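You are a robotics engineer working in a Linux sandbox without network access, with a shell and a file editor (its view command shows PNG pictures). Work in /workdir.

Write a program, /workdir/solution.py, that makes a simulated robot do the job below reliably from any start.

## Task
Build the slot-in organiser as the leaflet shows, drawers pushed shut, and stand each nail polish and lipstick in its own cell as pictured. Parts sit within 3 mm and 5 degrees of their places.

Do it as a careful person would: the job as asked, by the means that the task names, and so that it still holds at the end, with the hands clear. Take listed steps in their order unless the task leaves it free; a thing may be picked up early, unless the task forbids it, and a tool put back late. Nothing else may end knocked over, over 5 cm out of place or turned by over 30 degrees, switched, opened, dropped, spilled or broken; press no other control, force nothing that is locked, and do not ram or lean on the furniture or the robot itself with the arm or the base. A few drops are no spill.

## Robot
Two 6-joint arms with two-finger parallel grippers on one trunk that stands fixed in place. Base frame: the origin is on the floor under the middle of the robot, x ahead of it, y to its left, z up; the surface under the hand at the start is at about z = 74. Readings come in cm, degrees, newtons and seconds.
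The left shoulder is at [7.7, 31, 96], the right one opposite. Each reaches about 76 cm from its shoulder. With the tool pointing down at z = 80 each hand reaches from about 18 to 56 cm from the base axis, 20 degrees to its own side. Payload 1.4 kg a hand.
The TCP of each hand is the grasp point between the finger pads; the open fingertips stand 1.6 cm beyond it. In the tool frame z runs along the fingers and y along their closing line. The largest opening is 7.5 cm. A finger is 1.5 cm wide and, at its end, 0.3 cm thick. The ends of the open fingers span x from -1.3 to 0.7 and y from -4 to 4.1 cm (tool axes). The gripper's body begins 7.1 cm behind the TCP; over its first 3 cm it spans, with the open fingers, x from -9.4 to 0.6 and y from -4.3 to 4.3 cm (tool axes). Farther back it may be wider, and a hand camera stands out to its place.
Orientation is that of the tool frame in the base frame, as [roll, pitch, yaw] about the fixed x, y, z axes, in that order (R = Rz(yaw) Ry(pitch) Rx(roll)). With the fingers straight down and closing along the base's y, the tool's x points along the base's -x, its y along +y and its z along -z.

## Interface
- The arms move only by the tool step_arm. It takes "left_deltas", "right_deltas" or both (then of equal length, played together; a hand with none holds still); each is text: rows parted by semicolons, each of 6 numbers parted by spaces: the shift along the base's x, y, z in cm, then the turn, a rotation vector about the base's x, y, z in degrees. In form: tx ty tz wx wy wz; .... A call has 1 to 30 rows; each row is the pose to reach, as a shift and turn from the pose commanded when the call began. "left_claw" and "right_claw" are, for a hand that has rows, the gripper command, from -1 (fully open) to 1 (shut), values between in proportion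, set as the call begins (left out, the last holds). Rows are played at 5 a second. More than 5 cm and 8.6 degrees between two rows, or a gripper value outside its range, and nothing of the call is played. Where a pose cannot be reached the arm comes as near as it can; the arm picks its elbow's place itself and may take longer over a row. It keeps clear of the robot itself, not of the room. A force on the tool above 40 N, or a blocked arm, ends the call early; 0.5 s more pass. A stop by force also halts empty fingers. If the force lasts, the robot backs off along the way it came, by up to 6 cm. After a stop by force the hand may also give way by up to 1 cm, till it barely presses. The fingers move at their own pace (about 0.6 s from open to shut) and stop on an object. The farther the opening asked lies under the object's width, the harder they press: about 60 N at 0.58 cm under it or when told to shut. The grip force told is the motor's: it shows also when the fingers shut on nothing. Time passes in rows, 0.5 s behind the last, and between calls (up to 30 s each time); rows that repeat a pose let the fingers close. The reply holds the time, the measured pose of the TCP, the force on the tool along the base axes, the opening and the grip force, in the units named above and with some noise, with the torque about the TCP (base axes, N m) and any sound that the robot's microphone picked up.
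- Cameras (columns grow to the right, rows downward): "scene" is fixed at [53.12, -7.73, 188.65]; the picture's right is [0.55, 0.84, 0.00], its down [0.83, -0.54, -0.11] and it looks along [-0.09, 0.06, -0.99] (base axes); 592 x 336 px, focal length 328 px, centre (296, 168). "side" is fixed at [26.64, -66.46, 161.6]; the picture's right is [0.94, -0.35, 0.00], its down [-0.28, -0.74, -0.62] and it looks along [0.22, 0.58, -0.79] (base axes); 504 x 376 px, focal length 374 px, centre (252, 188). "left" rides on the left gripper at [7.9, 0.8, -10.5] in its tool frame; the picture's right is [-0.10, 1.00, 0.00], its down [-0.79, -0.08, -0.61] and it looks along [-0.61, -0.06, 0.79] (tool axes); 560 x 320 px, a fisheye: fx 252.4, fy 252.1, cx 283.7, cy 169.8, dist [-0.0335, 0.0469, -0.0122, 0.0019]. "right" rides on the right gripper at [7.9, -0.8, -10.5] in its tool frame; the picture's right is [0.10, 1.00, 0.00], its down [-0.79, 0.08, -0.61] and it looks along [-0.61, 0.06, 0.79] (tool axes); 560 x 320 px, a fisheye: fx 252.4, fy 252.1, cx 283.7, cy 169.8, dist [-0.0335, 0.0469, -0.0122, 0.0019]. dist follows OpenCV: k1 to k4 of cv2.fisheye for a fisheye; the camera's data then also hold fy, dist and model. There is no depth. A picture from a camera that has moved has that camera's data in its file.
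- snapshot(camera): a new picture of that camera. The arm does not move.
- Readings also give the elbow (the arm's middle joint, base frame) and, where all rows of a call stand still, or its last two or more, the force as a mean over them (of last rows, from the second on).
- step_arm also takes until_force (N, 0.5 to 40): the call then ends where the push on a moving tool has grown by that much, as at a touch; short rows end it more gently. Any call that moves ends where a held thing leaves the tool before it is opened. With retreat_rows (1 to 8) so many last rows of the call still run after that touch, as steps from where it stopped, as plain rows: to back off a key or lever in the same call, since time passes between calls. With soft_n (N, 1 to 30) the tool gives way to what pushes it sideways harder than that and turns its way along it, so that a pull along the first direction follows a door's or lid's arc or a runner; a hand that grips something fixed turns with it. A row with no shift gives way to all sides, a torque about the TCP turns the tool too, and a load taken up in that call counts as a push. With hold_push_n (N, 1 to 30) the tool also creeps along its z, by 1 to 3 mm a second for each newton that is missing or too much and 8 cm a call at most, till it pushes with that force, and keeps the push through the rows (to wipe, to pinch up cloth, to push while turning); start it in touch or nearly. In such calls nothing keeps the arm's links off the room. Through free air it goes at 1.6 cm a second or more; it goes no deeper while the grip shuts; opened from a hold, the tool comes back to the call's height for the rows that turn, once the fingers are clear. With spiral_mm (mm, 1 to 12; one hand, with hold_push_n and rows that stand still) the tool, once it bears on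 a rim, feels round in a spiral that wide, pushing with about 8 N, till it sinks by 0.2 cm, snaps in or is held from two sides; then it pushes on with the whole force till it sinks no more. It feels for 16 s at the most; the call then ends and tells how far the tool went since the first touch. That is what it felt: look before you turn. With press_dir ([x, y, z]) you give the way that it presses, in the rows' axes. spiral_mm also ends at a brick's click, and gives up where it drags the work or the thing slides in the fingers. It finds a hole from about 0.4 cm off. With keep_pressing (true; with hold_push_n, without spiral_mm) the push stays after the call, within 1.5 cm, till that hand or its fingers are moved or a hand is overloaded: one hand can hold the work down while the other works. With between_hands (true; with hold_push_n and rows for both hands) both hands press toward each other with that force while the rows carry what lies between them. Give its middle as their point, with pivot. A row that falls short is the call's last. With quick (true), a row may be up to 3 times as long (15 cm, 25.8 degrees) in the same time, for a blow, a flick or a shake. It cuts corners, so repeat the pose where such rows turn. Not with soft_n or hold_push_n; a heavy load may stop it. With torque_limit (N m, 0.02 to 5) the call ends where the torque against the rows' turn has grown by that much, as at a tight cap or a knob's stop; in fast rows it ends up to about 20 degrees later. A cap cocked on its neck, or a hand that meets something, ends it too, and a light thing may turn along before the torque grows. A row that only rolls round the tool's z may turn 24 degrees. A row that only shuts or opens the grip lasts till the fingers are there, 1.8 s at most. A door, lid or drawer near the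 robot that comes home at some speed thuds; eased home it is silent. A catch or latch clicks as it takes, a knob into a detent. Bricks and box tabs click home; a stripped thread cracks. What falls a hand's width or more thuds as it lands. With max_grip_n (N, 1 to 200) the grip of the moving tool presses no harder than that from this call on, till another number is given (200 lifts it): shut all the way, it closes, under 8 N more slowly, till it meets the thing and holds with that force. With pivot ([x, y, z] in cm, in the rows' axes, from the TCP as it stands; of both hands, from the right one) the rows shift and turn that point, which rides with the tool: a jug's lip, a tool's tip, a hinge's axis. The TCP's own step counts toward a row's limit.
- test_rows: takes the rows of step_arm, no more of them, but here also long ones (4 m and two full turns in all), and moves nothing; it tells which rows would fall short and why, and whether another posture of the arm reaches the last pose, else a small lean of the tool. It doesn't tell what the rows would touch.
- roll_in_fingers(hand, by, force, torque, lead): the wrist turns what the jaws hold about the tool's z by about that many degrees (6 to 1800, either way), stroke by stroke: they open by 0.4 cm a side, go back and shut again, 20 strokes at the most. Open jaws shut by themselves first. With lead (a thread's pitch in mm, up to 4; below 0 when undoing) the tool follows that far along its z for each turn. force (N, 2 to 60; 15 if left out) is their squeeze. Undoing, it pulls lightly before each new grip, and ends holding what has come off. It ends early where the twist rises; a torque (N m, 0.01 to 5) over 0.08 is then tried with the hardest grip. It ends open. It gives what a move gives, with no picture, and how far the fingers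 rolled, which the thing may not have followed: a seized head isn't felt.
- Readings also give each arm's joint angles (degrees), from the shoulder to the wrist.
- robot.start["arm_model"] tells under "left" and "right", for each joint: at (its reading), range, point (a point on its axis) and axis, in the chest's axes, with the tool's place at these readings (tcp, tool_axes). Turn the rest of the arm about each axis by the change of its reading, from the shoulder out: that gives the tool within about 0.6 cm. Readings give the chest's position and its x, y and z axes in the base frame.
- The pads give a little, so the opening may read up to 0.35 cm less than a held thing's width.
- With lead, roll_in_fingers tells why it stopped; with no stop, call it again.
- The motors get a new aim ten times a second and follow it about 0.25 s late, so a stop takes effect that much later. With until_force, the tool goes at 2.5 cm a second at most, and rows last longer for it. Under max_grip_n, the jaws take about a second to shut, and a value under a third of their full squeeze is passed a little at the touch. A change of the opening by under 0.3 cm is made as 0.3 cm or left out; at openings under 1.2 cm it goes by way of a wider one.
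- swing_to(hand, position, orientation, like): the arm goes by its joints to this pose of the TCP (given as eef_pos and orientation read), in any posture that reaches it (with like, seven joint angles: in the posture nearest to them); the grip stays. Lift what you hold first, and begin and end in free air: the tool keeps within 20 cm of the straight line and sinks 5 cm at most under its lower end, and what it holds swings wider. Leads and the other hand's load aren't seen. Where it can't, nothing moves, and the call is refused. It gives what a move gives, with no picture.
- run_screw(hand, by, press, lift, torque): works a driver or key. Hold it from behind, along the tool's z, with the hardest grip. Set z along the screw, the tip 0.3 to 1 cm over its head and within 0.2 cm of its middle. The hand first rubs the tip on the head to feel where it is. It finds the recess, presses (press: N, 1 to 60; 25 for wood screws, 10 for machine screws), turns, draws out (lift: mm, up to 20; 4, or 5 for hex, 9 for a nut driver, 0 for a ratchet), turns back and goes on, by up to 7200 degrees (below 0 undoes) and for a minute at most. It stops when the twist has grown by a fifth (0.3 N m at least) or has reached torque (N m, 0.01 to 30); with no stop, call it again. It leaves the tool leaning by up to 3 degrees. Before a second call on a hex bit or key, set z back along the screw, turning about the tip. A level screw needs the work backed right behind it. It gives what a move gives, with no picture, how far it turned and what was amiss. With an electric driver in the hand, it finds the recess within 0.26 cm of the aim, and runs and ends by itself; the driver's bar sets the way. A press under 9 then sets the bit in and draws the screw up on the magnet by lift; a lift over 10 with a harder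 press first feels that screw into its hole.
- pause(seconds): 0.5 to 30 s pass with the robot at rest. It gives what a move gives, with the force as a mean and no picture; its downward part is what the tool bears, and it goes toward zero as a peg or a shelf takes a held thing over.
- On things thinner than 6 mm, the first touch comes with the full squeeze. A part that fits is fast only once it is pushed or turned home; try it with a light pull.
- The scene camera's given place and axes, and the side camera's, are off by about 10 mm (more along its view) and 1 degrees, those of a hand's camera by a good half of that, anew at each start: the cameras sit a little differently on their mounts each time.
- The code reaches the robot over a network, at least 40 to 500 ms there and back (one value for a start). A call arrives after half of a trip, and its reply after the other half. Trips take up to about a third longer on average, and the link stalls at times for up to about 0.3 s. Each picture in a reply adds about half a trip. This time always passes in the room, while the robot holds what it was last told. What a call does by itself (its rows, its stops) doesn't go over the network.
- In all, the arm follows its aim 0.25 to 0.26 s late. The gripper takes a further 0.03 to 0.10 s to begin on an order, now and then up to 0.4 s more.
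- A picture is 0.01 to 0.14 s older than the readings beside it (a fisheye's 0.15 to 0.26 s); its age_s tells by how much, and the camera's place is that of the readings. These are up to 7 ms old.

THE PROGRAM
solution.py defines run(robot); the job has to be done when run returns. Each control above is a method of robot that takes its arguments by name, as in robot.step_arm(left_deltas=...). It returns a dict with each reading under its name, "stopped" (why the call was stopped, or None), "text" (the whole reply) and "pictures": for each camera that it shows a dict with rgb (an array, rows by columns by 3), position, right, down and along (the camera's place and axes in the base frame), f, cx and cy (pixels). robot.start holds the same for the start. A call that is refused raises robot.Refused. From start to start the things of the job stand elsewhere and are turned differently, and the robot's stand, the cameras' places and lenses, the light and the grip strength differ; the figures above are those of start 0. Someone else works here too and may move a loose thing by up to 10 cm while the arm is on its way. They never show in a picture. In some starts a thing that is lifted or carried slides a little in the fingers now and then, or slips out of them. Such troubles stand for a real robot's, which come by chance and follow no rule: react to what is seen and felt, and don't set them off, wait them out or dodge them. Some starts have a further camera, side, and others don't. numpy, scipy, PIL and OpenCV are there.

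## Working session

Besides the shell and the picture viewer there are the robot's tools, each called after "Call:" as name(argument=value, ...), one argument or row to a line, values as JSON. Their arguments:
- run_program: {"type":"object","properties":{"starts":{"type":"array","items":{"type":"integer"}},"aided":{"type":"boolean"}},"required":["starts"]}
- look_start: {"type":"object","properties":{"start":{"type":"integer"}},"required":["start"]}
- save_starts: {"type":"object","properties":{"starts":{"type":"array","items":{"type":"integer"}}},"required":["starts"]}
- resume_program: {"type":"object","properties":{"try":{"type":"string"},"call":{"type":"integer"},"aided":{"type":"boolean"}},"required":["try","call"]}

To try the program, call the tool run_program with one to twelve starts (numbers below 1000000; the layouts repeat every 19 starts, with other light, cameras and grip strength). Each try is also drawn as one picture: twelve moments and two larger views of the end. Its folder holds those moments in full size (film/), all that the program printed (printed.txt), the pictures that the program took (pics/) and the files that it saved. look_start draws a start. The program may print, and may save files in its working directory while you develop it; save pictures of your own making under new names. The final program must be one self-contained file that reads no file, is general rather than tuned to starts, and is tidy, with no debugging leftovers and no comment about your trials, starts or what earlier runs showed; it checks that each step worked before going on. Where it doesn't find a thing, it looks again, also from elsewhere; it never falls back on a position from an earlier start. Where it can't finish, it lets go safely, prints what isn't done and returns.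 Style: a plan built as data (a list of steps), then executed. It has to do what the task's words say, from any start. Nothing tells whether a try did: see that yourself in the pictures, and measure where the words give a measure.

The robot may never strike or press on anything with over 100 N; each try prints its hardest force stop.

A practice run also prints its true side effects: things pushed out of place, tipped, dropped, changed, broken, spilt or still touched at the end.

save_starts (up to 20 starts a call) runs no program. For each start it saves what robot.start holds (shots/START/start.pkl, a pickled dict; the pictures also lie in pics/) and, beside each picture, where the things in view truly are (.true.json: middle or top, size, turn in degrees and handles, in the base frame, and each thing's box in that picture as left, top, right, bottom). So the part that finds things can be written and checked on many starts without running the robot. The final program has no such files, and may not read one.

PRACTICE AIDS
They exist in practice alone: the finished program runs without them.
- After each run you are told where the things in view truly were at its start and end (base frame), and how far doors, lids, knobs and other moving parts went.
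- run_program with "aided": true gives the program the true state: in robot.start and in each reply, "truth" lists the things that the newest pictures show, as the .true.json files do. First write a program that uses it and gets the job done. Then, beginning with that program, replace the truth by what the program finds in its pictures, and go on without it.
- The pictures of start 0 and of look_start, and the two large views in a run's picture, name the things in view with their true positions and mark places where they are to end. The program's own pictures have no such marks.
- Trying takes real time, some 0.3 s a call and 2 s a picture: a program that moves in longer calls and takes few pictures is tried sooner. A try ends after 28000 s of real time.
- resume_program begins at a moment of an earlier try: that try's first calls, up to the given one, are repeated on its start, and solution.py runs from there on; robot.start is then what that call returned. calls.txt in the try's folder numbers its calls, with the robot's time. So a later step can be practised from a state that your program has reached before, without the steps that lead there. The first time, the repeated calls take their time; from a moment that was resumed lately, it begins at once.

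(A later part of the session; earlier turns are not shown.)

```bash
cd /workdir; cat src/80_strokes.py; grep -n "def let_go" -A32 src/*.py; grep -n "def grip" -A30 src/60_world.py; grep -n "def relax" -A20 src/60_world.py; grep -n "def put" -A22 src/*.py; cat tools/go.py; cat tools/ed.py; cat /tmp/m067.py | head -40
```

```text
# ----------------------------------------------------------------------------------------------
# How each part is worked into its place. Poses, pushes (N) and spots are in the axes of that place.
# ----------------------------------------------------------------------------------------------

# The part goes to a pose and pushes there at one of its spots, while it is shaken by so much along and about its
# axes; afterwards that spot has to lie under a height. The first stroke of each list is in free air and is lined up
# by sight.
Stroke = collections.namedtuple("Stroke", "at push spot rows shake under",
                                defaults=((0, 0, 0), (0, 0, 0), 5, (0, 0, 0, 0, 0, 0), np.inf))
JIGGLE = (0.05, 0.05, 0, 1, 0, 0.7)


def back_panel_strokes(end, face):
    """A lower corner finds the groove, slides to its end, and the rest of the edge follows it down."""
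    corner = np.array([10.1 * end, 0.3 * face, 0])
    tilted, pitched = about(corner, (-6 * face, 4 * end, 0)), about(corner, (0, 4 * end, 0))
    return [Stroke(shift(-0.45 * end, -0.3 * face, 1.5) @ tilted),
            Stroke(shift(-0.45 * end, -0.3 * face, 0.7) @ tilted, (0, 0, -1.2), corner),
            Stroke(shift(-0.45 * end, 0.15 * face, 0.4) @ tilted, (0, 0.8 * face, -1.2), corner, 8),
            Stroke(shift(-0.2 * end, 0, 0.1) @ pitched, (0.8 * end, 0, -1.2), corner, 6, under=0.55),
            Stroke(shift(0.1 * end, 0, 0) @ about(corner, (0, 2.6 * end, 0)), (1.0 * end, 0, -1.5), corner, 6),
            Stroke(shift(0.1 * end, 0, 0), (1.0 * end, 0, -3), (0, 0, 0), 12, (0, 0, 0, 2, 0, 1)),
            Stroke(np.eye(4), (0, 0, -5), (0, 0, 0), 10, (0.1, 0, 0, 1, 0, 0.5))]


def side_panel_strokes(end, face):
    """The panel's body finds the back panel's slot, sinks to its floor, and slides forward till its own slot drops
    over the back panel. It is shaken as it slides, so that it does not wedge."""
    joint, firm = np.array([GROOVE_Y - SIDE_Y, 0, 0]), end < 0
    edge = np.array([2.6, 0.3 * face, 0])
    rolled, pitched = about(edge, (-6 * face, 0, 0)), about(joint, (0, 8, 0))
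    return [Stroke(shift(1.0, -0.3 * face, 6.7) @ rolled),
            Stroke(shift(1.0, -0.3 * face, 6.0) @ rolled, (0, 0, -1.0), edge),
            Stroke(shift(1.0, 0.15 * face, 5.8) @ rolled, (0, 1.2 * face, -1.0), edge, 8),
            Stroke(shift(1.0, 0, 5.3), (0, 0, -1.0), edge, 10, (0, 0.15, 0, 1.5, 0, 1), under=5.7),
            Stroke(shift(0.9, 0, 2.9) @ pitched, (0, 0, -0.8), joint, 8, under=3.4),
            Stroke(shift(-0.35, 0, 2.8) @ pitched, (-0.8, 0, -0.8), joint, 22, (0, 0.15, 0, 1.5, 0, 1)),
            Stroke(shift(-0.25 * firm, 0, 2.3), (-0.6 * firm, 0, -1.0), joint, 14, (0.1, 0.15, 0, 1.5, 0, 0), under=2.7),
            Stroke(shift(0, 0, 0.7), (0, 0, -1.2), (0, 0, 0), 10, (0, 0, 0, 1, 1, 0), under=1.3),
            Stroke(np.eye(4), (0, 0, -1.2), (0, 0, 0), 24, (0.15, 0, 0, 1, 1, 2.5)),
            Stroke(np.eye(4), (0, 0, -5), (0, 0, 0), 8, (0, 0, 0, 0.7, 0.7, 0.5))]


def deck_strokes(end, face):
    """The front tips of the side panels find their grooves one after the other, and the grooves' ends; then the
    deck comes down on the back panel."""
    tip, front = np.array([GROOVE_X * end, -4.4, 0]), np.array([0, -4.4, 0])
    tilted, pitched = about(tip, (4, 4 * end, 0)), about(front, (4, 0, 0))
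    return [Stroke(shift(0.3 * end, -0.5, 1.3) @ tilted),
            Stroke(shift(0.3 * end, -0.5, 0.45) @ tilted, (0, 0, -1.2), tip),
            Stroke(shift(-0.25 * end, -0.5, 0.3) @ tilted, (-1.2 * end, 0, -1.2), tip, 10),
            Stroke(shift(0, -0.5, 0.15) @ pitched, (0, 0, -1.5), front, 20, (0.2, 0, 0, 0, 0, 0)),
            Stroke(shift(0, 0.1, 0.1) @ pitched, (0, 1.2, -1.2), front, 10),
            Stroke(np.eye(4), (0, 0.5, -2), (0, 2, 0), 24, (0, 0.2, 0, 0, 0, 0.7)),
            Stroke(np.eye(4), (0, 0, -5), (0, 1, 0), 10, (0.1, 0.1, 0, 1, 0.7, 0.4))]


def long_divider_strokes(end, face):
    """One end dips into the well and finds its notch from inside; then the other end is shaken into its own."""
    tip = np.array([8.85 * end, 0, 0])
    pitched = about(tip, (0, 6 * end, 0))
    return [Stroke(shift(-0.8 * end, 0, 3.0) @ pitched),
            Stroke(shift(-0.8 * end, 0, 1.4) @ pitched),
            Stroke(shift(0.05 * end, 0, 1.4) @ pitched, (1.2 * end, 0, 0), tip + UP, 20, (0, 0.3, 0, 0, 0, 0)),
            Stroke(shift(0.05 * end, 0, 1.4), (1.5 * end, 0, -1), tip, 24, (0, 0, 0, 0, 0, 2)),
            Stroke(np.eye(4), (0, 0, -1.5), (0, 0, 0), 10, (0, 0, 0, 2, 1, 0.5)),
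            Stroke(np.eye(4), (0, 0, -5), (0, 0, 0), 6)]


def short_divider_strokes(end, face):
    """The divider's body finds the long divider's slot; one end dips and finds its notch, and the other follows."""
    edge, tip = np.array([0.9 * end, 0.2 * face, 0]), np.array([4.15 * end, 0, 0])
    rolled, pitched = about(edge, (-7 * face, 0, 0)), about(edge, (0, 8 * end, 0))
    return [Stroke(shift(-0.9 * end, -0.2 * face, 3.7) @ rolled),
            Stroke(shift(-0.9 * end, -0.2 * face, 2.9) @ rolled, (0, 0, -1.2), edge),
            Stroke(shift(-0.9 * end, 0.15 * face, 2.7) @ rolled, (0, 1.2 * face, -1.2), edge, 8),
            Stroke(shift(-0.9 * end, 0, 2.1) @ pitched, (0, 0, -1.2), edge, 10, (0, 0.15, 0, 1.5, 0, 1), under=2.7),
            Stroke(shift(0, 0, 2.1) @ pitched, (1.2 * end, 0, 0), tip + UP, 20, (0, 0, 0, 0, 0, 3)),
            Stroke(shift(0, 0, 1.3), (1.0 * end, 0, -1.2), (0, 0, 0), 14, (0, 0, 0, 1.5, 0, 1.5)),
            Stroke(shift(0, 0, 0.5), (0, 0, -1.2), (0, 0, 0), 16, (0.2, 0, 0, 1.5, 1.5, 0)),
            Stroke(np.eye(4), (0, 0, -5), (0, 0, 0), 8, (0, 0, 0, 1, 1, 1))]


def drawer_strokes(end, face):
    """The drawer's rear edge is set on the base's lip under the deck; one corner leads into the bay and finds its
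    side; then the drawer slides in as far as the fingers allow."""
    heel, corner = np.array([0, 4.9, 0]), np.array([4.1 * end, 4.9, 0])
    raised, askew = about(heel, (9, 0, 0)), about(corner, (0, 0, 5 * end))
    return [Stroke(shift(0, -11, 0.6)),
            Stroke(shift(-0.35 * end, -8.55, 0.6) @ raised, (0, 0.2, 0), heel, 10),
            Stroke(shift(-0.35 * end, -8.5, 0.05) @ raised, (0, 0.3, -0.6), heel),
            Stroke(shift(-0.35 * end, -8.3, -0.05) @ askew, (0, 0.2, -0.6), heel, 6),
            Stroke(shift(-0.35 * end, -7.65, -0.05) @ askew, (0, 0.3, -0.5), heel),
            Stroke(shift(0.15 * end, -7.65, -0.05) @ askew, (0.8 * end, 0.2, -0.5), corner, 6),
            Stroke(shift(0.1 * end, -7.3, -0.05), (0.6 * end, 0.5, -0.5), heel, 14, (0.2, 0, 0, 0, 0, 0)),
            Stroke(shift(0, -6.0, 0), (0, 0.5, -0.3), heel, 10, (0.15, 0, 0, 0, 0, 1)),
            Stroke(shift(0, -3.2, 0), (0, 0.5, 0), heel, 12, (0, 0, 0, 0, 0, 1))]


def bottle_strokes(end, face):
    """The bottle is pressed only once it is down: a push in free air would swing the soft wrist aside."""
    return [Stroke(shift(z=3.8)), Stroke(shift(z=0.6), rows=7), Stroke(shift(z=-0.05), rows=6),
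            Stroke(np.eye(4), (0, 0, -1.2), rows=3)]


STROKES = {BACK: back_panel_strokes, SIDE: side_panel_strokes, DECK: deck_strokes, LONG: long_divider_strokes,
           SHORT: short_divider_strokes, DRAWER: drawer_strokes,
           **{SHAPES[name]: bottle_strokes for name in POLISHES + LIPSTICKS}}


def variants(shape):
    """The lists of strokes for a part, with either end and either face leading."""
    ends = (1, -1) if isinstance(shape, Solid) else (1,)
    faces = (1,) if shape in (DECK, LONG, DRAWER) else ends
    return [STROKES[shape](end, face) for end in ends for face in faces]


def livelier(stroke):
    """A stroke that is longer and shaken more if it pushes, for a part that has stuck several times."""
    return stroke._replace(rows=stroke.rows + 8, shake=np.add(stroke.shake, JIGGLE)) if any(stroke.push) else stroke


def courses(shape):
    return [[stroke.at for stroke in strokes] for strokes in variants(shape)]


def stations(shape):
    """A rough course: where a part is, untilted, at the first and at the last of its strokes."""
    strokes = STROKES[shape](0, 0)
    return [[pose(strokes[0].at[:3, 3]), strokes[-1].at]]


def place_on_base(name):
    parent, at = PLACES[name]
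    return at if parent == "base" else place_on_base(parent) @ at
src/82_handling.py:152:def let_go(world, arm, on, at, spread):
src/82_handling.py-153-    """Opens the fingers round what they hold, which now rests at a pose on something, and draws them back."""
src/82_handling.py-154-    thing, ways, arm.holds = arm.holds, arm.holds.ways, None
src/82_handling.py-155-    thing.put(on, at, spread)
src/82_handling.py-156-    world.grip(arm, ways.width + 1.2)
src/82_handling.py-157-    world.move(arm, [drawn_back(arm.T)], 0.8)
src/82_handling.py-158-
src/82_handling.py-159-
src/82_handling.py-160-def drawn_back(T):
src/82_handling.py-161-    return shift(z=0.7) @ T @ shift(z=-3.3)
src/82_handling.py-162-
src/82_handling.py-163-
src/82_handling.py-164-def parking_spots(world, thing, but=()):
src/82_handling.py-165-    """The best free places for a part on the table or on the tray, to the left and to the right, with their costs. The spot
src/82_handling.py-166-    at which it is held faces up."""
src/82_handling.py-167-    stance = resting_on(thing, pose(R=thing.pivot[:3, :3].T))
src/82_handling.py-168-    outline = apply(stance, corners(thing.shape.hull))[:, :2]
src/82_handling.py-169-    margin = 0.9 if tilt_of(stance) < 1 else 3.0
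src/82_handling.py-170-    low, high = outline.min(0) - margin, outline.max(0) + margin
src/82_handling.py-171-    radius = min(2.5, (high - low).min() / 2)
src/82_handling.py-172-    marks = [np.linspace(a + radius, b - radius, math.ceil((b - a - 2 * radius) / 4 - 1e-6) + 1) for a, b in zip(low, high)]
src/82_handling.py-173-    feet = np.array([(x, y, 1, radius) for x, y in itertools.product(*marks)])
src/82_handling.py-174-    yaws = [0] if isinstance(thing.shape, Round) and tilt_of(stance) < 1 else range(0, 360, 30)
src/82_handling.py-175-    spots = np.array([flat(x, y, z, yaw) for x in range(26, 66, 2) for y in range(-70, 70, 2)
src/82_handling.py-176-                      for z in [world.floor((x, y, TABLE))] for yaw in yaws])
src/82_handling.py-177-    balls, tray = np.vstack([moved(T, feet) for T in spots]), world["tray"]
src/82_handling.py-178-    gaps = [gaps_to_boxes(balls, other.T, other.shape.hull[None]) for other in world.known() + world.fixtures
src/82_handling.py-179-            if other not in (thing, tray, *but) and not other.held]
src/82_handling.py-180-    kept = world.kept_free[world.kept_free[:, 2] - world.kept_free[:, 3] < TABLE + 9.5]
src/82_handling.py-181-    gaps += [cKDTree(kept[kept[:, 3].round() == size, :2]).query(balls[:, :2])[0] - radius - max(1, size - 1)
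src/82_handling.py-182-             for size in np.unique(kept[:, 3].round())] + [world.on_table(balls) - 3.5]
src/82_handling.py-183-    inside = (tray.shape.hull[1, :2] - np.abs(apply(inv(tray.T), balls[:, :3])[:, :2])).min(1)
src/82_handling.py-184-    gaps += [4 * (np.where(balls[:, 2] > TABLE + 1.25, inside, -inside) - radius)]
211:    def grip(self, arm, opening):
212-        """Sets the fingers to an opening; at 0 they shut on what is between them."""
213-        if not opening or abs(opening - arm.opening) > 0.3:
214-            claw = float(np.clip(1 - 2 * opening / 7.55, -1, 1))
215-            self.play(arm, [arm.aim], arm.push, arm.spot, rest=1 if opening > arm.opening else 3, claw=claw)
216-
217-    def picture(self, camera, balance=False):
218-        picture = Picture(self.robot.snapshot(camera=camera)["pictures"][camera])
219-        if balance:
220-            self.tints.setdefault(camera, []).extend(table_tint(picture))
221-        if self.tints.get(camera):
222-            picture.balance(np.median(self.tints[camera], 0))
223-        return picture
224-
225-    def calibrate(self, arm, pictures):
226-        """Finds where a hand's camera sits, from the outline of its fingers at given openings."""
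227-        node, tool, fit = Node(arm.given_mount), Node(np.eye(4)), Fit()
228-        fit.tie(node, None, arm.given_mount, [0.55, 0.55, 0.55, 0.45, 0.45, 0.45])
229-        for picture, opening in pictures:
230-            fit.see(Body(picture, node), [Body(Fingers(opening), tool)])
231-        fit.sweep(40).sweep(10).refine()
232-        arm.mount = node.T
233-        return fit.support()[0] > 0.8
234-
235-    def gaps(self, balls, but=()):
236-        """For each ball the distance (up to 5) to the table, the walls, the trunk and what no hand holds."""
237-        least = np.min([balls[:, 2] - balls[:, 3] - TABLE, trunk_gaps(balls, balls[:, 3]) + 0.5]
238-                       + [arm.wall_gaps(balls, balls[:, 3]) for arm in self.arms], 0)
239-        return self.gaps_to_things(balls, but, least)
240-
241-    def gaps_to_things(self, balls, but=(), least=5.0):
207:    def relax(self, arm, kept=0.0):
208-        """Lets a hand stay where it has got to, with only a share of its push."""
209-        self.play(arm, [blend(arm.aim, arm.read, share) for share in (0.5, 1)], kept * arm.push, arm.spot, rest=1)
210-
211-    def grip(self, arm, opening):
212-        """Sets the fingers to an opening; at 0 they shut on what is between them."""
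213-        if not opening or abs(opening - arm.opening) > 0.3:
214-            claw = float(np.clip(1 - 2 * opening / 7.55, -1, 1))
215-            self.play(arm, [arm.aim], arm.push, arm.spot, rest=1 if opening > arm.opening else 3, claw=claw)
216-
217-    def picture(self, camera, balance=False):
218-        picture = Picture(self.robot.snapshot(camera=camera)["pictures"][camera])
219-        if balance:
220-            self.tints.setdefault(camera, []).extend(table_tint(picture))
221-        if self.tints.get(camera):
222-            picture.balance(np.median(self.tints[camera], 0))
223-        return picture
224-
225-    def calibrate(self, arm, pictures):
226-        """Finds where a hand's camera sits, from the outline of its fingers at given openings."""
227-        node, tool, fit = Node(arm.given_mount), Node(np.eye(4)), Fit()
src/60_world.py:72:    def put(self, on, at, spread, pivot=None, ways=None):
src/60_world.py-73-        """Sets where the thing is. Its spread counts about a pivot: the spot at which a hand holds it in one of some
src/60_world.py-74-        ways, else its origin, or level axes in its middle if it is upset."""
src/60_world.py-75-        self.on, self.at, self.spread, self.ways = on, np.array(at), np.array(spread, float), ways or GRASPS.get(self.shape)
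src/60_world.py-76-        self.upset &= on is None
src/60_world.py-77-        self.pivot = pivot if self.held else pose(self.middle, at[:3, :3].T) if self.upset else np.eye(4)
src/60_world.py-78-
src/60_world.py-79-    def unsettle(self, spread):
src/60_world.py-80-        """Widens the spread of a loose thing, which may have been moved a little."""
src/60_world.py-81-        if self.on is None:
src/60_world.py-82-            self.spread = np.maximum(self.spread, ALOFT / 2.5 if self.upset else spread)
src/60_world.py-83-
src/60_world.py-84-
src/60_world.py-85-def gaps_to_boxes(balls, T, boxes):
src/60_world.py-86-    """The distance from each ball to the boxes of something that stands at T."""
src/60_world.py-87-    points = apply(inv(T), balls[:, :3])[:, None]
src/60_world.py-88-    beyond = np.maximum(boxes[:, 0] - points, points - boxes[:, 1])
src/60_world.py-89-    distance = np.linalg.norm(np.maximum(beyond, 0), axis=-1) + np.minimum(beyond.max(-1), 0)
src/60_world.py-90-    return distance.min(1) - balls[:, 3]
src/60_world.py-91-
src/60_world.py-92-
src/60_world.py-93-def gaps_to_balls(a, b):
src/60_world.py-94-    return (cdist(a[:, :3], b[:, :3]) - b[:, 3]).min(1) - a[:, 3]
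--
src/85_steps.py:139:def put_back(world, rack):
src/85_steps.py-140-    far = apart(rack.T, world.rack_home)[0]
src/85_steps.py-141-    if far > 3:
src/85_steps.py-142-        slide(world, rack, blend(world.rack_home, rack.T, 1.5 / far), 5.5, (1.5, 10))
src/85_steps.py-143-
src/85_steps.py-144-
src/85_steps.py-145-def rearrange(world):
src/85_steps.py-146-    """Chooses the site anew and brings the base and the rack there. Tells whether either has moved."""
src/85_steps.py-147-    before = {thing: thing.T for thing in (world["base"], world["rack"])}
src/85_steps.py-148-    choose_site(world)
src/85_steps.py-149-    set_base(world, world["base"])
src/85_steps.py-150-    draw_near(world, world["rack"])
src/85_steps.py-151-    return any(apart(thing.T, T)[0] > 1 for thing, T in before.items())
src/85_steps.py-152-
src/85_steps.py-153-
src/85_steps.py-154-def take(world, thing):
src/85_steps.py-155-    """Takes a thing, if it can in a grasp that also serves at its place; else looks at it closely, and then moves what
src/85_steps.py-156-    hinders that. A base that has left its site is brought back first, while that can be done."""
src/85_steps.py-157-    if thing.shape in (BACK, SIDE) and apart(world["base"].T, world.site)[0] > 3:
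src/85_steps.py-158-        return rearrange(world)
src/85_steps.py-159-    carry = functools.partial(choose, world, thing, seat_of(world, thing), courses(thing.shape))
src/85_steps.py-160-    hold = carry() or thing not in world.small() and carry(margin=BARELY)
src/85_steps.py-161-    if hold:
"""go.py LAST TRIES [run_dir tag] : dev build that runs PLAN[tag:LAST]"""
import os,sys,subprocess,re
last,tries=int(sys.argv[1]),int(sys.argv[2]); call,state,first=0,'',0
if len(sys.argv)>3:
    call,state=open('/workdir/runs/%s/state_%s.txt'%(sys.argv[3],sys.argv[4])).read().split('\n'); t=sys.argv[4]
    first=1 if t=='survey' else int(re.findall(r'\d+',t)[0])
first=int(os.environ.get('FIRST',first))
open('/workdir/exp/state.py','w').write('STATE=%r\nCALL,FIRST,LAST,TRIES=%s,%d,%d,%d\nTROUBLE=%r\nDROP=%r\n'%(state,call,first,last,tries,os.environ.get('TROUBLE'),[x for x in os.environ.get('DROP','').split(',') if x]))
subprocess.run(['python3','/workdir/tools/build.py','/workdir/exp/state.py','/workdir/exp/go.py','/workdir/exp/drop.py']+sys.argv[5:]); print('call',call)
def _p(f): return '/workdir/'+(f if '/' in f else 'src/%s.py'%f)
def sub(f,a,b):
    f=_p(f); s=open(f).read(); assert s.count(a)==1,(f,s.count(a),a); open(f,'w').write(s.replace(a,b))
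def between(f,a,b,new):
    """replaces from the start of a up to the start of b (b=None: end)"""
    f=_p(f); s=open(f).read(); assert s.count(a)==1,(f,s.count(a),a); i=s.index(a); j=len(s) if b is None else s.index(b,i+1)
    open(f,'w').write(s[:i]+new+s[j:])
import numpy as np
# base, back, side, side, drawer, drawer, deck, long, short x3, teal, yellow, blue, green, red
D={240:[(42.6,.9),(46.3,.9),(42.8,9.8),(42.6,-8),(41,-3.4),(41.1,5.4),(42.6,1),(42.6,1),(42.7,5.4),(42.5,-3.4),(42.6,1),(44.7,7.4),(44.8,3.1),(44.6,-1.2),(44.6,-5.5),(40.6,7.4)],
241:[(45.5,-10.5),(48.1,-13.1),(51.8,-4.2),(39.4,-17),(41.4,-12.5),(47.5,-6.2),(45.5,-10.5),(45.5,-10.5),(48.5,-7.4),(42.4,-13.7),(45.5,-10.5),(51.5,-7.3),(48.6,-10.3),(45.5,-13.4),(42.6,-16.6),(48.7,-4.5)],
242:[(40.2,-5.4),(43.8,-6.3),(42.5,3.2),(38,-14),(37.6,-9.2),(39.8,-.7),(40.2,-5.3),(40.2,-5.3),(41.3,-1.1),(39.1,-9.6),(40.2,-5.3),(43.9,.6),(42.8,-3.6),(41.6,-7.7),(40.5,-12),(40,1.3)],
243:[(40.7,-16.4),(43.2,-19.1),(47.1,-10.3),(34.3,-22.7),(36.4,-18.4),(42.7,-12.3),(40.6,-16.5),(40.6,-16.5),(43.8,-13.4),(37.5,-19.5),(40.7,-16.5),(46.9,-13.4),(43.9,-16.3),(40.6,-19.4),(37.4,-22.4),(44.1,-10.5)],
244:[(40.4,-6.2),(44,-7.2),(43.1,2.3),(37.9,-14.7),(40.2,-1.5),(37.7,-9.9),(40.4,-6.1),(40.4,-6.1),(41.6,-1.9),(39.1,-10.3),(40.4,-6.1),(44.3,-.5),(43,-4.4),(41.8,-8.9),(40.5,-12.8),(40.4,.8)],
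245:[(40.3,1.5),(44,1.5),(40.6,10.4),(40.3,-7.4),(38.7,-2.8),(38.9,6),(40.3,1.6),(40.3,1.6),(40.4,6),(40.3,-2.8),(40.4,1.6),(42.5,8.1),(42.5,3.7),(42.4,-.7),(42.3,-4.9),(38.7,8.1)],
246:[(41.3,.7),(45,.8),(41.3,9.6),(41.7,-8.2),(39.7,5.1),(39.9,-3.7),(41.4,.7),(41.4,.7),(41.3,5.1),(41.5,-3.7),(41.4,.7),(43,7.5),(43.3,3.2),(43.5,-1.2),(43.7,-5.7),(39.2,7.3)],
247:[(39.9,.3),(43.6,.4),(40,9.3),(40,-8.5),(38.4,4.8),(38.4,-4),(39.9,.4),(39.9,.4),(39.9,4.8),(39.9,-4),(39.9,.4),(42,7.1),(41.9,2.7),(41.8,-1.7),(41.8,-6),(37.8,6.9)],
248:[(40.3,-6),(43.8,-7),(42.9,2.6),(37.8,-14.5),(40.1,-1.2),(37.5,-9.7),(40.2,-5.9),(40.2,-5.9),(41.5,-1.7),(39,-10.1),(40.2,-5.9),(44.1,-.4),(42.8,-4.3),(41.4,-8.6),(40.2,-12.6),(40.3,1)],
249:[(41.3,1.6),(45,1.4),(42.1,10.5),(40.9,-7.3),(39.5,-2.7),(40.1,6.1),(41.4,1.6),(41.4,1.6),(41.7,6),(41.1,-2.7),(41.4,1.6),(43.9,8.3),(43.7,3.7),(43.5,-.6),(43.2,-5),(39.9,8.2)],
250:[(39.4,-4.9),(43.1,-5.1),(40.1,4),(39.1,-13.8),(37.7,-9.3),(38.2,-.4),(39.5,-4.9),(39.5,-4.8),(39.7,-.5),(39.2,-9.2),(39.5,-4.9),(42,1.6),(41.6,-2.6),(41.6,-7.1),(41.1,-11.4),(37.8,1.6)],
251:[(42.2,-.2),(45.9,-.1),(42.1,8.8),(42.5,-9),(40.6,4.1),(40.7,-4.6),(42.2,-.1),(42.2,-.1),(42.1,4.3),(42.3,-4.5),(42.2,-.1),(44.2,6.4),(44.3,2.2),(44.2,-2.2),(44.4,-6.8),(39.9,6.4)]}
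exec(open('/workdir/src/10_geom.py').read()); exec(open('/workdir/src/30_shapes.py').read())
print(CELLS,CELL_X,CELL_Y,GROOVE_X,GROOVE_Y,SIDE_Y)
for k,P in D.items():
    P=np.array(P,float); v=P[3]-P[2]; a=np.arctan2(v[1],v[0]); R=np.array([[np.cos(a),-np.sin(a)],[np.sin(a),np.cos(a)]])
    B=(P[1:7]-P[0])@R; d=P[[6,7,10]].mean(0); L=(P[7:]-d)@R
    B[3:5]=B[3:5][np.argsort(B[3:5,0])]
    wb=np.array([(0,GROOVE_Y),(-GROOVE_X,SIDE_Y),(GROOVE_X,SIDE_Y),(-4.39,-1.5),(4.39,-1.5),(0,0)])
    wl=np.array([(0,0),(-CELL_X,0),(CELL_X,0),(0,0)]+[(x,CELL_Y) for x in CELLS]+[(CELLS[0],-CELL_Y)])
    e=np.linalg.norm(L-wl,axis=1)*10
    print(k,'yaw %.1f'%np.degrees(a),'parts max %.1f mm'%max(np.linalg.norm(B-wb,axis=1).max()*10,e[:4].max()),'bottles',e[4:].round(1))
```

```bash
cd /workdir; cat src/60_world.py
```

```text
# ----------------------------------------------------------------------------------------------
# What is known of the room, and the robot's moves and looks in it
# ----------------------------------------------------------------------------------------------

TABLE, TABLE_LENGTH, LONGEST_ROW = 74.0, 160.0, (4.8, 8.3)

# How far a thing may lie from where it is taken to be: deviations along and about its axes.
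ROUGH = np.array([1.2, 1.2, 0.05, 0.2, 0.2, 4.0])
FALLEN = np.array([1.0, 1.0, 1.0, 9.0, 9.0, 6.0])
ALOFT = np.array([0.7, 0.7, 0.7, 3.0, 3.0, 3.0])
STANDING = np.array([0.3, 0.3, 0.05, 0.2, 0.2, 2.0])
IN_HAND = np.array([0.4, 0.05, 0.4, 1.2, 4.0, 1.0])
PINCHED = np.array([0.4, 0.15, 0.3, 4.0, 5.0, 1.5])
RAILED = np.array([0.3, 0.15, 0.03, 3.5, 0.2, 0.5])
LEANING = np.array([0.5, 0.15, 0.03, 7.0, 0.2, 0.5])
RUNNING = np.array([0.1, 0.8, 0.03, 0.2, 0.1, 1.0])
LET_GO = np.array([0.15, 0.15, 0.25, 1.5, 1.5, 1.0])
ON_FLOOR = np.array([0.3, 0.05, 0.02, 0.5, 1.0, 1.0])
SEATED = np.array([0.03, 0.03, 0.03, 0.3, 0.1, 0.1])
DENSITY = {"wood": 0.65, "white": 1.15, "rose": 1.0}


class Failed(Exception):
    """A step that did not work out."""


class Blocked(Failed):
    """A move that the robot did not finish."""


class Cramped(Blocked):
    """A move that ended at the limit of an arm's reach or at the robot's own body."""


class Thing:
    """A part: loose in the room, or riding at a pose on a hand or on another part. One that is upset may lie in any way."""

    def __init__(self, name, shape):
        self.name, self.shape = name, shape
        self.on, self.at, self.spread = None, None, np.zeros(6)
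        self.pivot, self.ways, self.upset = np.eye(4), GRASPS.get(shape), False
        self.attempts, self.losses, self.missed, self.unchecked = 0, 0, [], None
        low, high = shape.hull
        self.middle = (low + high) / 2
        self.weight = DENSITY.get(shape.material, 0.8) * np.prod(np.diff(shape.boxes, axis=1), -1).sum() / 100
        self.balls = np.vstack([self._filled(b) for b in ([shape.hull] if isinstance(shape, Solid) else shape.boxes)])

    @staticmethod
    def _filled(b):
        radius = min(0.75, (b[1] - b[0]).min() / 2)
        marks = [np.linspace(low + radius, high - radius, math.ceil((high - low - 2 * radius) / 1.6 - 1e-6) + 1)
                 for low, high in b.T]
        return np.array([(*point, radius) for point in itertools.product(*marks)])

    @property
    def T(self):
        return self.at if self.on is None else self.on.T @ self.at

    @property
    def centre(self):
        return apply(self.T, self.middle)

    @property
    def held(self):
        return isinstance(self.on, Arm)

    def rides_on(self, other):
        return self.on is other or isinstance(self.on, Thing) and self.on.rides_on(other)

    def put(self, on, at, spread, pivot=None, ways=None):
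        """Sets where the thing is. Its spread counts about a pivot: the spot at which a hand holds it in one of some
        ways, else its origin, or level axes in its middle if it is upset."""
        self.on, self.at, self.spread, self.ways = on, np.array(at), np.array(spread, float), ways or GRASPS.get(self.shape)
        self.upset &= on is None
        self.pivot = pivot if self.held else pose(self.middle, at[:3, :3].T) if self.upset else np.eye(4)

    def unsettle(self, spread):
        """Widens the spread of a loose thing, which may have been moved a little."""
        if self.on is None:
            self.spread = np.maximum(self.spread, ALOFT / 2.5 if self.upset else spread)


def gaps_to_boxes(balls, T, boxes):
    """The distance from each ball to the boxes of something that stands at T."""
    points = apply(inv(T), balls[:, :3])[:, None]
    beyond = np.maximum(boxes[:, 0] - points, points - boxes[:, 1])
    distance = np.linalg.norm(np.maximum(beyond, 0), axis=-1) + np.minimum(beyond.max(-1), 0)
    return distance.min(1) - balls[:, 3]


def gaps_to_balls(a, b):
    return (cdist(a[:, :3], b[:, :3]) - b[:, 3]).min(1) - a[:, 3]


class World:
    def __init__(self, robot):
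        self.robot = robot
        self.left, self.right = self.arms = [Arm(name, robot.start) for name in ("left", "right")]
        self.things = {name: Thing(name, shape) for name, shape in SHAPES.items()}
        self.fixtures, self.lost, self.top, self.tints, self.scene_shift = [], [], None, {}, np.zeros(3)
        self.site, self.shunned, self.rack_home, self.rack_near, self.kept_free = None, [], None, None, np.zeros((0, 4))

    def __getitem__(self, name):
        return self.things[name]

    def other(self, arm):
        return self.left if arm is self.right else self.right

    def known(self):
        return [thing for thing in self.things.values() if thing.at is not None]

    def trays(self):
        return [thing for thing in self.known() if thing.shape in (TRAY, RACK)]

    def small(self):
        """The bottles and drawers that stand about."""
        return [thing for thing in self.known() if thing.on is None and thing.name in POLISHES + LIPSTICKS + DRAWERS]

    def carried(self):
        return [arm.holds for arm in self.arms if arm.holds]

    def near(self, point, count=6, reach=22.0):
        """The things that stand next to a point."""
        things = [thing for thing in self.known() if not thing.held]
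        far = {thing: gaps_to_boxes(np.r_[point, 0][None], thing.T, thing.shape.hull[None])[0] for thing in things}
        return [thing for thing in sorted(things, key=far.get)[:count] if far[thing] < reach]

    def shaded(self, thing):
        """Whether a thing is the base or a panel under the deck."""
        deck = self["deck"]
        below = thing.shape in (BASE, BACK, SIDE) and deck.at is not None and deck.centre[2] > thing.centre[2] + 2
        return below and np.linalg.norm(deck.centre - thing.centre) < 14

    def floor(self, point):
        """The height of what a thing stands on at a point."""
        on_tray = any((np.abs(apply(inv(tray.T), point)[:2]) < tray.shape.hull[1, :2]).all() for tray in self.trays())
        return TABLE + TRAY_FLOOR * on_tray

    def on_table(self, points):
        """How far points lie inside the table's edge."""
        return -(points[..., :2] @ self.top[:, :2].T + self.top[:, 2]).max(-1)

    def play(self, arm, readings, push=(0, 0, 0), spot=(0, 0, 0), rest=0, claw=None, nudges=()):
        """Takes a hand through readings, one for each row, while its push changes to the one given; nudges add
        to the push row by row."""
        shares = np.r_[np.minimum(1, np.arange(1, len(readings) + 1) / min(len(readings), 5)), np.ones(rest)][:, None]
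        pushes, spots = arm.push + shares * (push - arm.push), arm.spot + shares * (spot - arm.spot)
        pushes[:len(nudges)] += np.reshape(nudges, (-1, 3))
        rows = [arm.sent]
        for T in map(arm.command, list(readings) + [readings[-1]] * rest, pushes, spots):
            count = 1 + int(max(np.array(apart(rows[-1], T)) / LONGEST_ROW))
            rows += [blend(rows[-1], T, (k + 1) / count) for k in range(count)]
        arm.push, arm.spot, arm.aim = np.array(push, float), np.array(spot, float), readings[-1]
        for first in range(1, len(rows), 30):
            self._send(arm, rows[first:first + 30], claw)

    def _send(self, arm, rows, claw):
        deltas = [np.r_[T[:3, 3] - arm.sent[:3, 3], rotvec(T[:3, :3] @ arm.sent[:3, :3].T)] for T in rows]
        arguments = {arm.name + "_deltas": ";".join(" ".join(f"{v:.4f}" for v in row) for row in deltas)}
        if claw is not None:
            arguments[arm.name + "_claw"] = claw
        self._order(arm, rows[-1], self.robot.step_arm, arguments)

    def _order(self, arm, last, control, arguments):
        try:
            reply = control(**arguments)
        except self.robot.Refused as refusal:
            arm.aim = arm.read.copy()
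            raise Blocked(str(refusal)) from refusal
        for each in self.arms:
            each.take(reply)
        arm.sent = last
        if reply["stopped"] or "as far as the arm can" in reply["text"]:
            arm.aim, arm.push, arm.trim, arm.adrift = arm.read.copy(), np.zeros(3), np.zeros(3), True
            arm.sent = arm.read.copy() if reply["stopped"] else arm.command(arm.read, arm.push, arm.spot)
            raise Blocked(reply["stopped"]) if reply["stopped"] else Cramped(f"the {arm.name} arm could not go on")

    def move(self, arm, poses, pace=1.0, turning=4.0, rest=2, **pushing):
        """Moves a hand through true poses, on straight lines."""
        self.play(arm, paced(arm.aim, [arm.reading(T) for T in poses], pace, turning), rest=rest, **pushing)

    def glide(self, arm, poses, pace=1.0, turning=4.0, learning=0.5):
        """Moves a hand through free air, and learns by how much it misses its aim."""
        self.move(arm, poses, pace, turning, rest=3)
        miss = arm.aim[:3, 3] - arm.read[:3, 3]
        if np.linalg.norm(miss) > 1.4:
            self.back_off(arm)
            raise Failed(f"something is in the way of the {arm.name} hand")
        arm.trim = np.clip(arm.trim + learning * miss, -0.7, 0.7)

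    def back_off(self, arm):
        """Raises a hand into free air, aslant if it has to, and there names its pose outright, as the shifts may have
        drifted from it."""
        try:
            self.move(arm, [arm.within_reach(shift(z=2) @ arm.T)], 0.6)
        except Cramped:
            poses = np.array([shift(*way) @ arm.T for way in itertools.product((-2, 0, 2), (-2, 0, 2), [1.5])])
            room = self.room(poses, hand_balls(round(arm.opening, 1)))
            self.move(arm, [poses[np.argmax(arm.slack(poses) + 10 * np.minimum(room, 0.5))]], 0.6)
        angles = Rotation.from_matrix(arm.sent[:3, :3]).as_euler("xyz", degrees=True)
        arm.adrift = False
        self._order(arm, arm.sent, self.robot.swing_to, {"hand": arm.name, "position": arm.sent[:3, 3].tolist(),
                                                         "orientation": angles.tolist(), "like": arm.angles})

    def relax(self, arm, kept=0.0):
        """Lets a hand stay where it has got to, with only a share of its push."""
        self.play(arm, [blend(arm.aim, arm.read, share) for share in (0.5, 1)], kept * arm.push, arm.spot, rest=1)

    def grip(self, arm, opening):
        """Sets the fingers to an opening; at 0 they shut on what is between them."""
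        if not opening or abs(opening - arm.opening) > 0.3:
            claw = float(np.clip(1 - 2 * opening / 7.55, -1, 1))
            self.play(arm, [arm.aim], arm.push, arm.spot, rest=1 if opening > arm.opening else 3, claw=claw)

    def picture(self, camera, balance=False):
        picture = Picture(self.robot.snapshot(camera=camera)["pictures"][camera])
        if balance:
            self.tints.setdefault(camera, []).extend(table_tint(picture))
        if self.tints.get(camera):
            picture.balance(np.median(self.tints[camera], 0))
        return picture

    def calibrate(self, arm, pictures):
        """Finds where a hand's camera sits, from the outline of its fingers at given openings."""
        node, tool, fit = Node(arm.given_mount), Node(np.eye(4)), Fit()
        fit.tie(node, None, arm.given_mount, [0.55, 0.55, 0.55, 0.45, 0.45, 0.45])
        for picture, opening in pictures:
            fit.see(Body(picture, node), [Body(Fingers(opening), tool)])
        fit.sweep(40).sweep(10).refine()
        arm.mount = node.T
        return fit.support()[0] > 0.8

    def gaps(self, balls, but=()):
        """For each ball the distance (up to 5) to the table, the walls, the trunk and what no hand holds."""
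        least = np.min([balls[:, 2] - balls[:, 3] - TABLE, trunk_gaps(balls, balls[:, 3]) + 0.5]
                       + [arm.wall_gaps(balls, balls[:, 3]) for arm in self.arms], 0)
        return self.gaps_to_things(balls, but, least)

    def gaps_to_things(self, balls, but=(), least=5.0):
        least = np.minimum(least, np.full(len(balls), 5.0))
        for thing in self.known() + self.fixtures:
            if thing not in but and not thing.held:
                T = thing.T
                close = gaps_to_boxes(balls, T, thing.shape.hull[None]) < least
                least[close] = np.minimum(least[close], gaps_to_boxes(balls[close], T, thing.shape.boxes))
        return least

    def implausible(self, thing, T):
        """How far a thing at a pose would sink into others, float over them or lie beyond the table's edge."""
        gap = self.gaps(moved(T, thing.balls), [thing] + self.fixtures).min()
        return ramp(-gap, 0.3, 1.5) + ramp(gap, 0.8, 4.0) + ramp(self.on_table(apply(T, thing.middle)), 0, -3)

    def room(self, poses, balls, but=()):
        """The least gap that balls riding on each of many poses leave to what stands about."""
        points = np.swapaxes(poses[:, :3, :3] @ balls[:, :3].T, 1, 2) + poses[:, None, :3, 3]
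        every = np.c_[points.reshape(-1, 3), np.tile(balls[:, 3], len(poses))]
        return self.gaps(every, but).reshape(len(poses), len(balls)).min(1)

    def look(self, arms, things):
        """Takes a picture with each of these hands and fits the hands and these things to them."""
        return sighting(self, {arm: self.hand_picture(arm) for arm in arms}, things)

    def hand_picture(self, arm, balance=False):
        picture = self.picture(arm.name, balance)
        arm.read = picture.T @ inv(arm.given_mount)
        return picture


class Sight:
    """Pictures of the hands' cameras taken at one moment, and what they tell about hands and things. With `wider`
    over 1, the hands and what they hold are sought farther from where they are taken to be; with a swing, held things
    are taken to have turned between the fingers by so many degrees."""

    def __init__(self, world, pictures, things, wider=1.0, swing=0.0):
        self.world, self.wider = world, wider
        self.things = [thing for thing in things if thing.at is not None]
        self.swings = {thing: about(thing.pivot[:3, 3], swing * thing.held * thing.pivot[:3, 1]) for thing in world.known()}
        self.nodes = {each: Node(each.T @ self.swings.get(each, np.eye(4))) for each in world.arms + world.known()}
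        self.views = {arm: Body(picture, self.nodes[arm], arm.mount) for arm, picture in pictures.items()}
        self.bodies = {thing: Body(thing.shape, self.nodes[thing], shaded=world.shaded(thing)) for thing in world.known()}
        near = [thing for thing in world.known() if thing not in self.things
                and any(np.linalg.norm(thing.centre - other.centre) < 22 for other in self.things)]
        self.screens = [self.bodies[thing] for thing in near]
        self.screens += [Body(Gripper(arm.opening), self.nodes[arm]) for arm in world.arms]
        self.last, self.alone, self.shown, self.strays = None, {}, {}, []

    def _see(self, fit, arms, things, bodies=None):
        rest = [self.bodies[thing] for thing in self.things if thing not in things]
        for arm in arms:
            fit.see(self.views[arm], bodies or [self.bodies[thing] for thing in things], rest + self.screens)
        return fit

    def _sweep(self, fit, mover, radius, tries):
        """Sweeps for a hand or a thing, and takes along what rides on it."""
        before = self.nodes[mover].T
        for reach in (radius, 20)[:1 + (radius > 45)]:
            fit.sweep(round(reach), tries)
        for thing in self.bodies:
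            if thing.rides_on(mover):
                self.nodes[thing].T = self.nodes[mover].T @ inv(before) @ self.nodes[thing].T

    def _spread(self, thing):
        if thing in self.strays:
            return FALLEN if thing.upset else ROUGH * (1.2, 1.2, 1, 1, 1, 1.5)
        widest = np.minimum(4 * thing.spread, IN_HAND * self.wider / 1.5)
        return np.maximum(thing.spread, widest) if thing.held and self.wider > 1 else thing.spread

    def _tie(self, fit, thing):
        fit.tie(self.nodes[thing], self.nodes.get(thing.on), thing.at @ self.swings[thing], self._spread(thing), thing.pivot)

    def _sweep_hand(self, arm):
        standing = [thing for thing in self.things if not thing.held]
        loose = min([thing.spread[:2].max() for thing in standing if thing.on is None], default=0.0)
        spread = arm.spread(self.wider) + rotated(np.diag([loose, loose, 0, 0, 0, loose * 2]) ** 2, arm.read[:3, :3].T)
        size, fit = math.sqrt(np.diag(spread) @ [1, 1, 1, 0.1, 0.1, 0.1] / 3), Fit()
        fit.tie(self.nodes[arm], None, arm.T, spread)
        self._see(fit, [arm], standing)
        if arm.holds in self.things:
            held = Body(arm.holds.shape, self.nodes[arm], inv(self.nodes[arm].T) @ self.nodes[arm.holds].T)
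            self._see(fit, [other for other in self.views if other is not arm], [arm.holds], [held])
        if size > 0.1:
            self._sweep(fit, arm, min(70, 8 + 30 * size), 1200 if self.wider == 1 else 3600)

    def _sweep_thing(self, thing, arms):
        spread, fit = self._spread(thing), Fit()
        size = spread[:3].max() + 0.1 * spread[3:].max()
        if size > 0.35:
            self._tie(fit, thing)
            self._sweep(self._see(fit, arms, [thing]), thing, min(40, 6 + 20 * size), 600)

    def fit(self):
        """Sweeps for each hand, then for each uncertain thing, and refines all together. A loose thing that does not
        show among others that do is sought farther off."""
        for arm in sorted(self.views, key=lambda each: each.holds is not None):
            if arm.holds in self.things and len(self.views) > 1:
                self._sweep_thing(arm.holds, [arm])
            self._sweep_hand(arm)
        for thing in self.things:
            if thing.held or len(self.things) > 1:
                self._sweep_thing(thing, self.views)
        self.settle()
        if any(self.sure(thing, 30) for thing in self.things if not thing.held):
            self.strays = [thing for thing in self.things
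                           if thing.on is None and self.shown[thing][0] < 0.5 and self.shown[thing][1] > 20]
        for thing in self.strays:
            self._sweep_thing(thing, self.views)
        return self.settle() if self.strays else self

    def settle(self):
        self.last = fit = Fit()
        for arm in self.views:
            fit.tie(self.nodes[arm], None, arm.T, arm.spread(self.wider))
        for thing in self.things:
            self._tie(fit, thing)
        self._see(fit, self.views, self.things).refine()
        self.alone = {thing: fit.support(self.bodies[thing]) for thing in self.things}
        for thing in self.things:
            shares, pieces = np.array([self.alone[each] for each in self.things if each is thing or each.rides_on(thing)]).T
            self.shown[thing] = (shares @ pieces / max(pieces.sum(), 1e-6), pieces.sum())
        return self

    def borne_out(self):
        """How well the worst of the pictures, and what the hands hold, agree with the fit."""
        shares = [self.last.support(view=view) for view in self.views.values()]
        return min([share for share, pieces in shares if pieces > 15] + self.held_shares(), default=0.0)

    def held_shares(self):
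        return [self.shown[thing][0] + 0.25 * isinstance(thing.shape, Round)
                for thing in self.things if thing.held and self.shown[thing][1] > 15]

    def merit(self):
        """By how many pieces the fit is borne out rather than not."""
        share, pieces = self.last.support()
        return (share - 0.45) * pieces

    def sure(self, thing, pieces=15):
        """Whether a thing, with what it carries, showed where it was fitted. One that was lost often may show poorly."""
        least = (0.42 if isinstance(thing.shape, Round) else 0.58) * (1 - 0.08 * min(thing.losses, 3))
        least += 0.1 * (thing in self.strays)
        return (np.array([self.shown[thing], self.alone[thing]]) > [(least, pieces), (0.7, 40)]).all(1).any()

    def placed(self, arm):
        """Whether the pictures tell where a hand is: by what it sees, or by what it is seen to hold."""
        shares = [self.last.support(self.bodies[thing], self.views[arm]) for thing in self.things if not thing.held]
        shares += [self.last.support(self.bodies[arm.holds], view) for other, view in self.views.items()
                   if arm.holds in self.things and other is not arm and self.placed(other)]
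        return self.last.support(view=self.views[arm])[0] > 0.45 and any(s > 0.62 and n > 15 for s, n in shares)

    def adopt(self):
        """Takes over the hands and the things that were well seen."""
        for arm in filter(self.placed, self.views):
            arm.learn(self.nodes[arm].T, self.last.doubt(self.nodes[arm]))
        for thing in filter(self.sure, self.things):
            node = self.nodes[thing]
            thing.at = node.T if thing.on is None else inv(self.nodes[thing.on].T) @ node.T
            if thing.on is None:
                to_pivot = adjoint(inv(thing.pivot))
                left = np.sqrt(np.diag(to_pivot @ self.last.doubt(node) @ to_pivot.T))
                thing.spread = np.minimum(self._spread(thing), np.maximum(left, [0.1, 0.1, 0.03, 0.1, 0.1, 0.4]))
            elif thing.held and len(self.views) > 1:
                thing.spread = np.minimum(thing.spread, IN_HAND / 2.5)
        return self


def sighting(world, pictures, things):
    """The best fit to some pictures; one that agrees with nothing is left out."""
    sight = Sight(world, pictures, things).fit()
    for wider, search in ((1.0, Sight.settle), (2.5, Sight.fit)):
        if sight.borne_out() < 0.68:
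            other = search(Sight(world, pictures, things, wider))
            sight = other if other.last.support()[0] > sight.last.support()[0] + 0.04 else sight
    for swing in (-14, 14, -28, 28) * (len(pictures) > 1):
        if min(sight.held_shares(), default=1.0) < 0.68:
            other = Sight(world, pictures, things, 2.5, swing).fit()
            clearer = min(other.held_shares(), default=0.0) > min(sight.held_shares()) + 0.2
            sight = other if clearer and other.merit() > sight.merit() else sight
    good = {arm: picture for arm, picture in pictures.items() if arm.holds or sight.placed(arm)}
    return sighting(world, good, things) if 0 < len(good) < len(pictures) else sight
```

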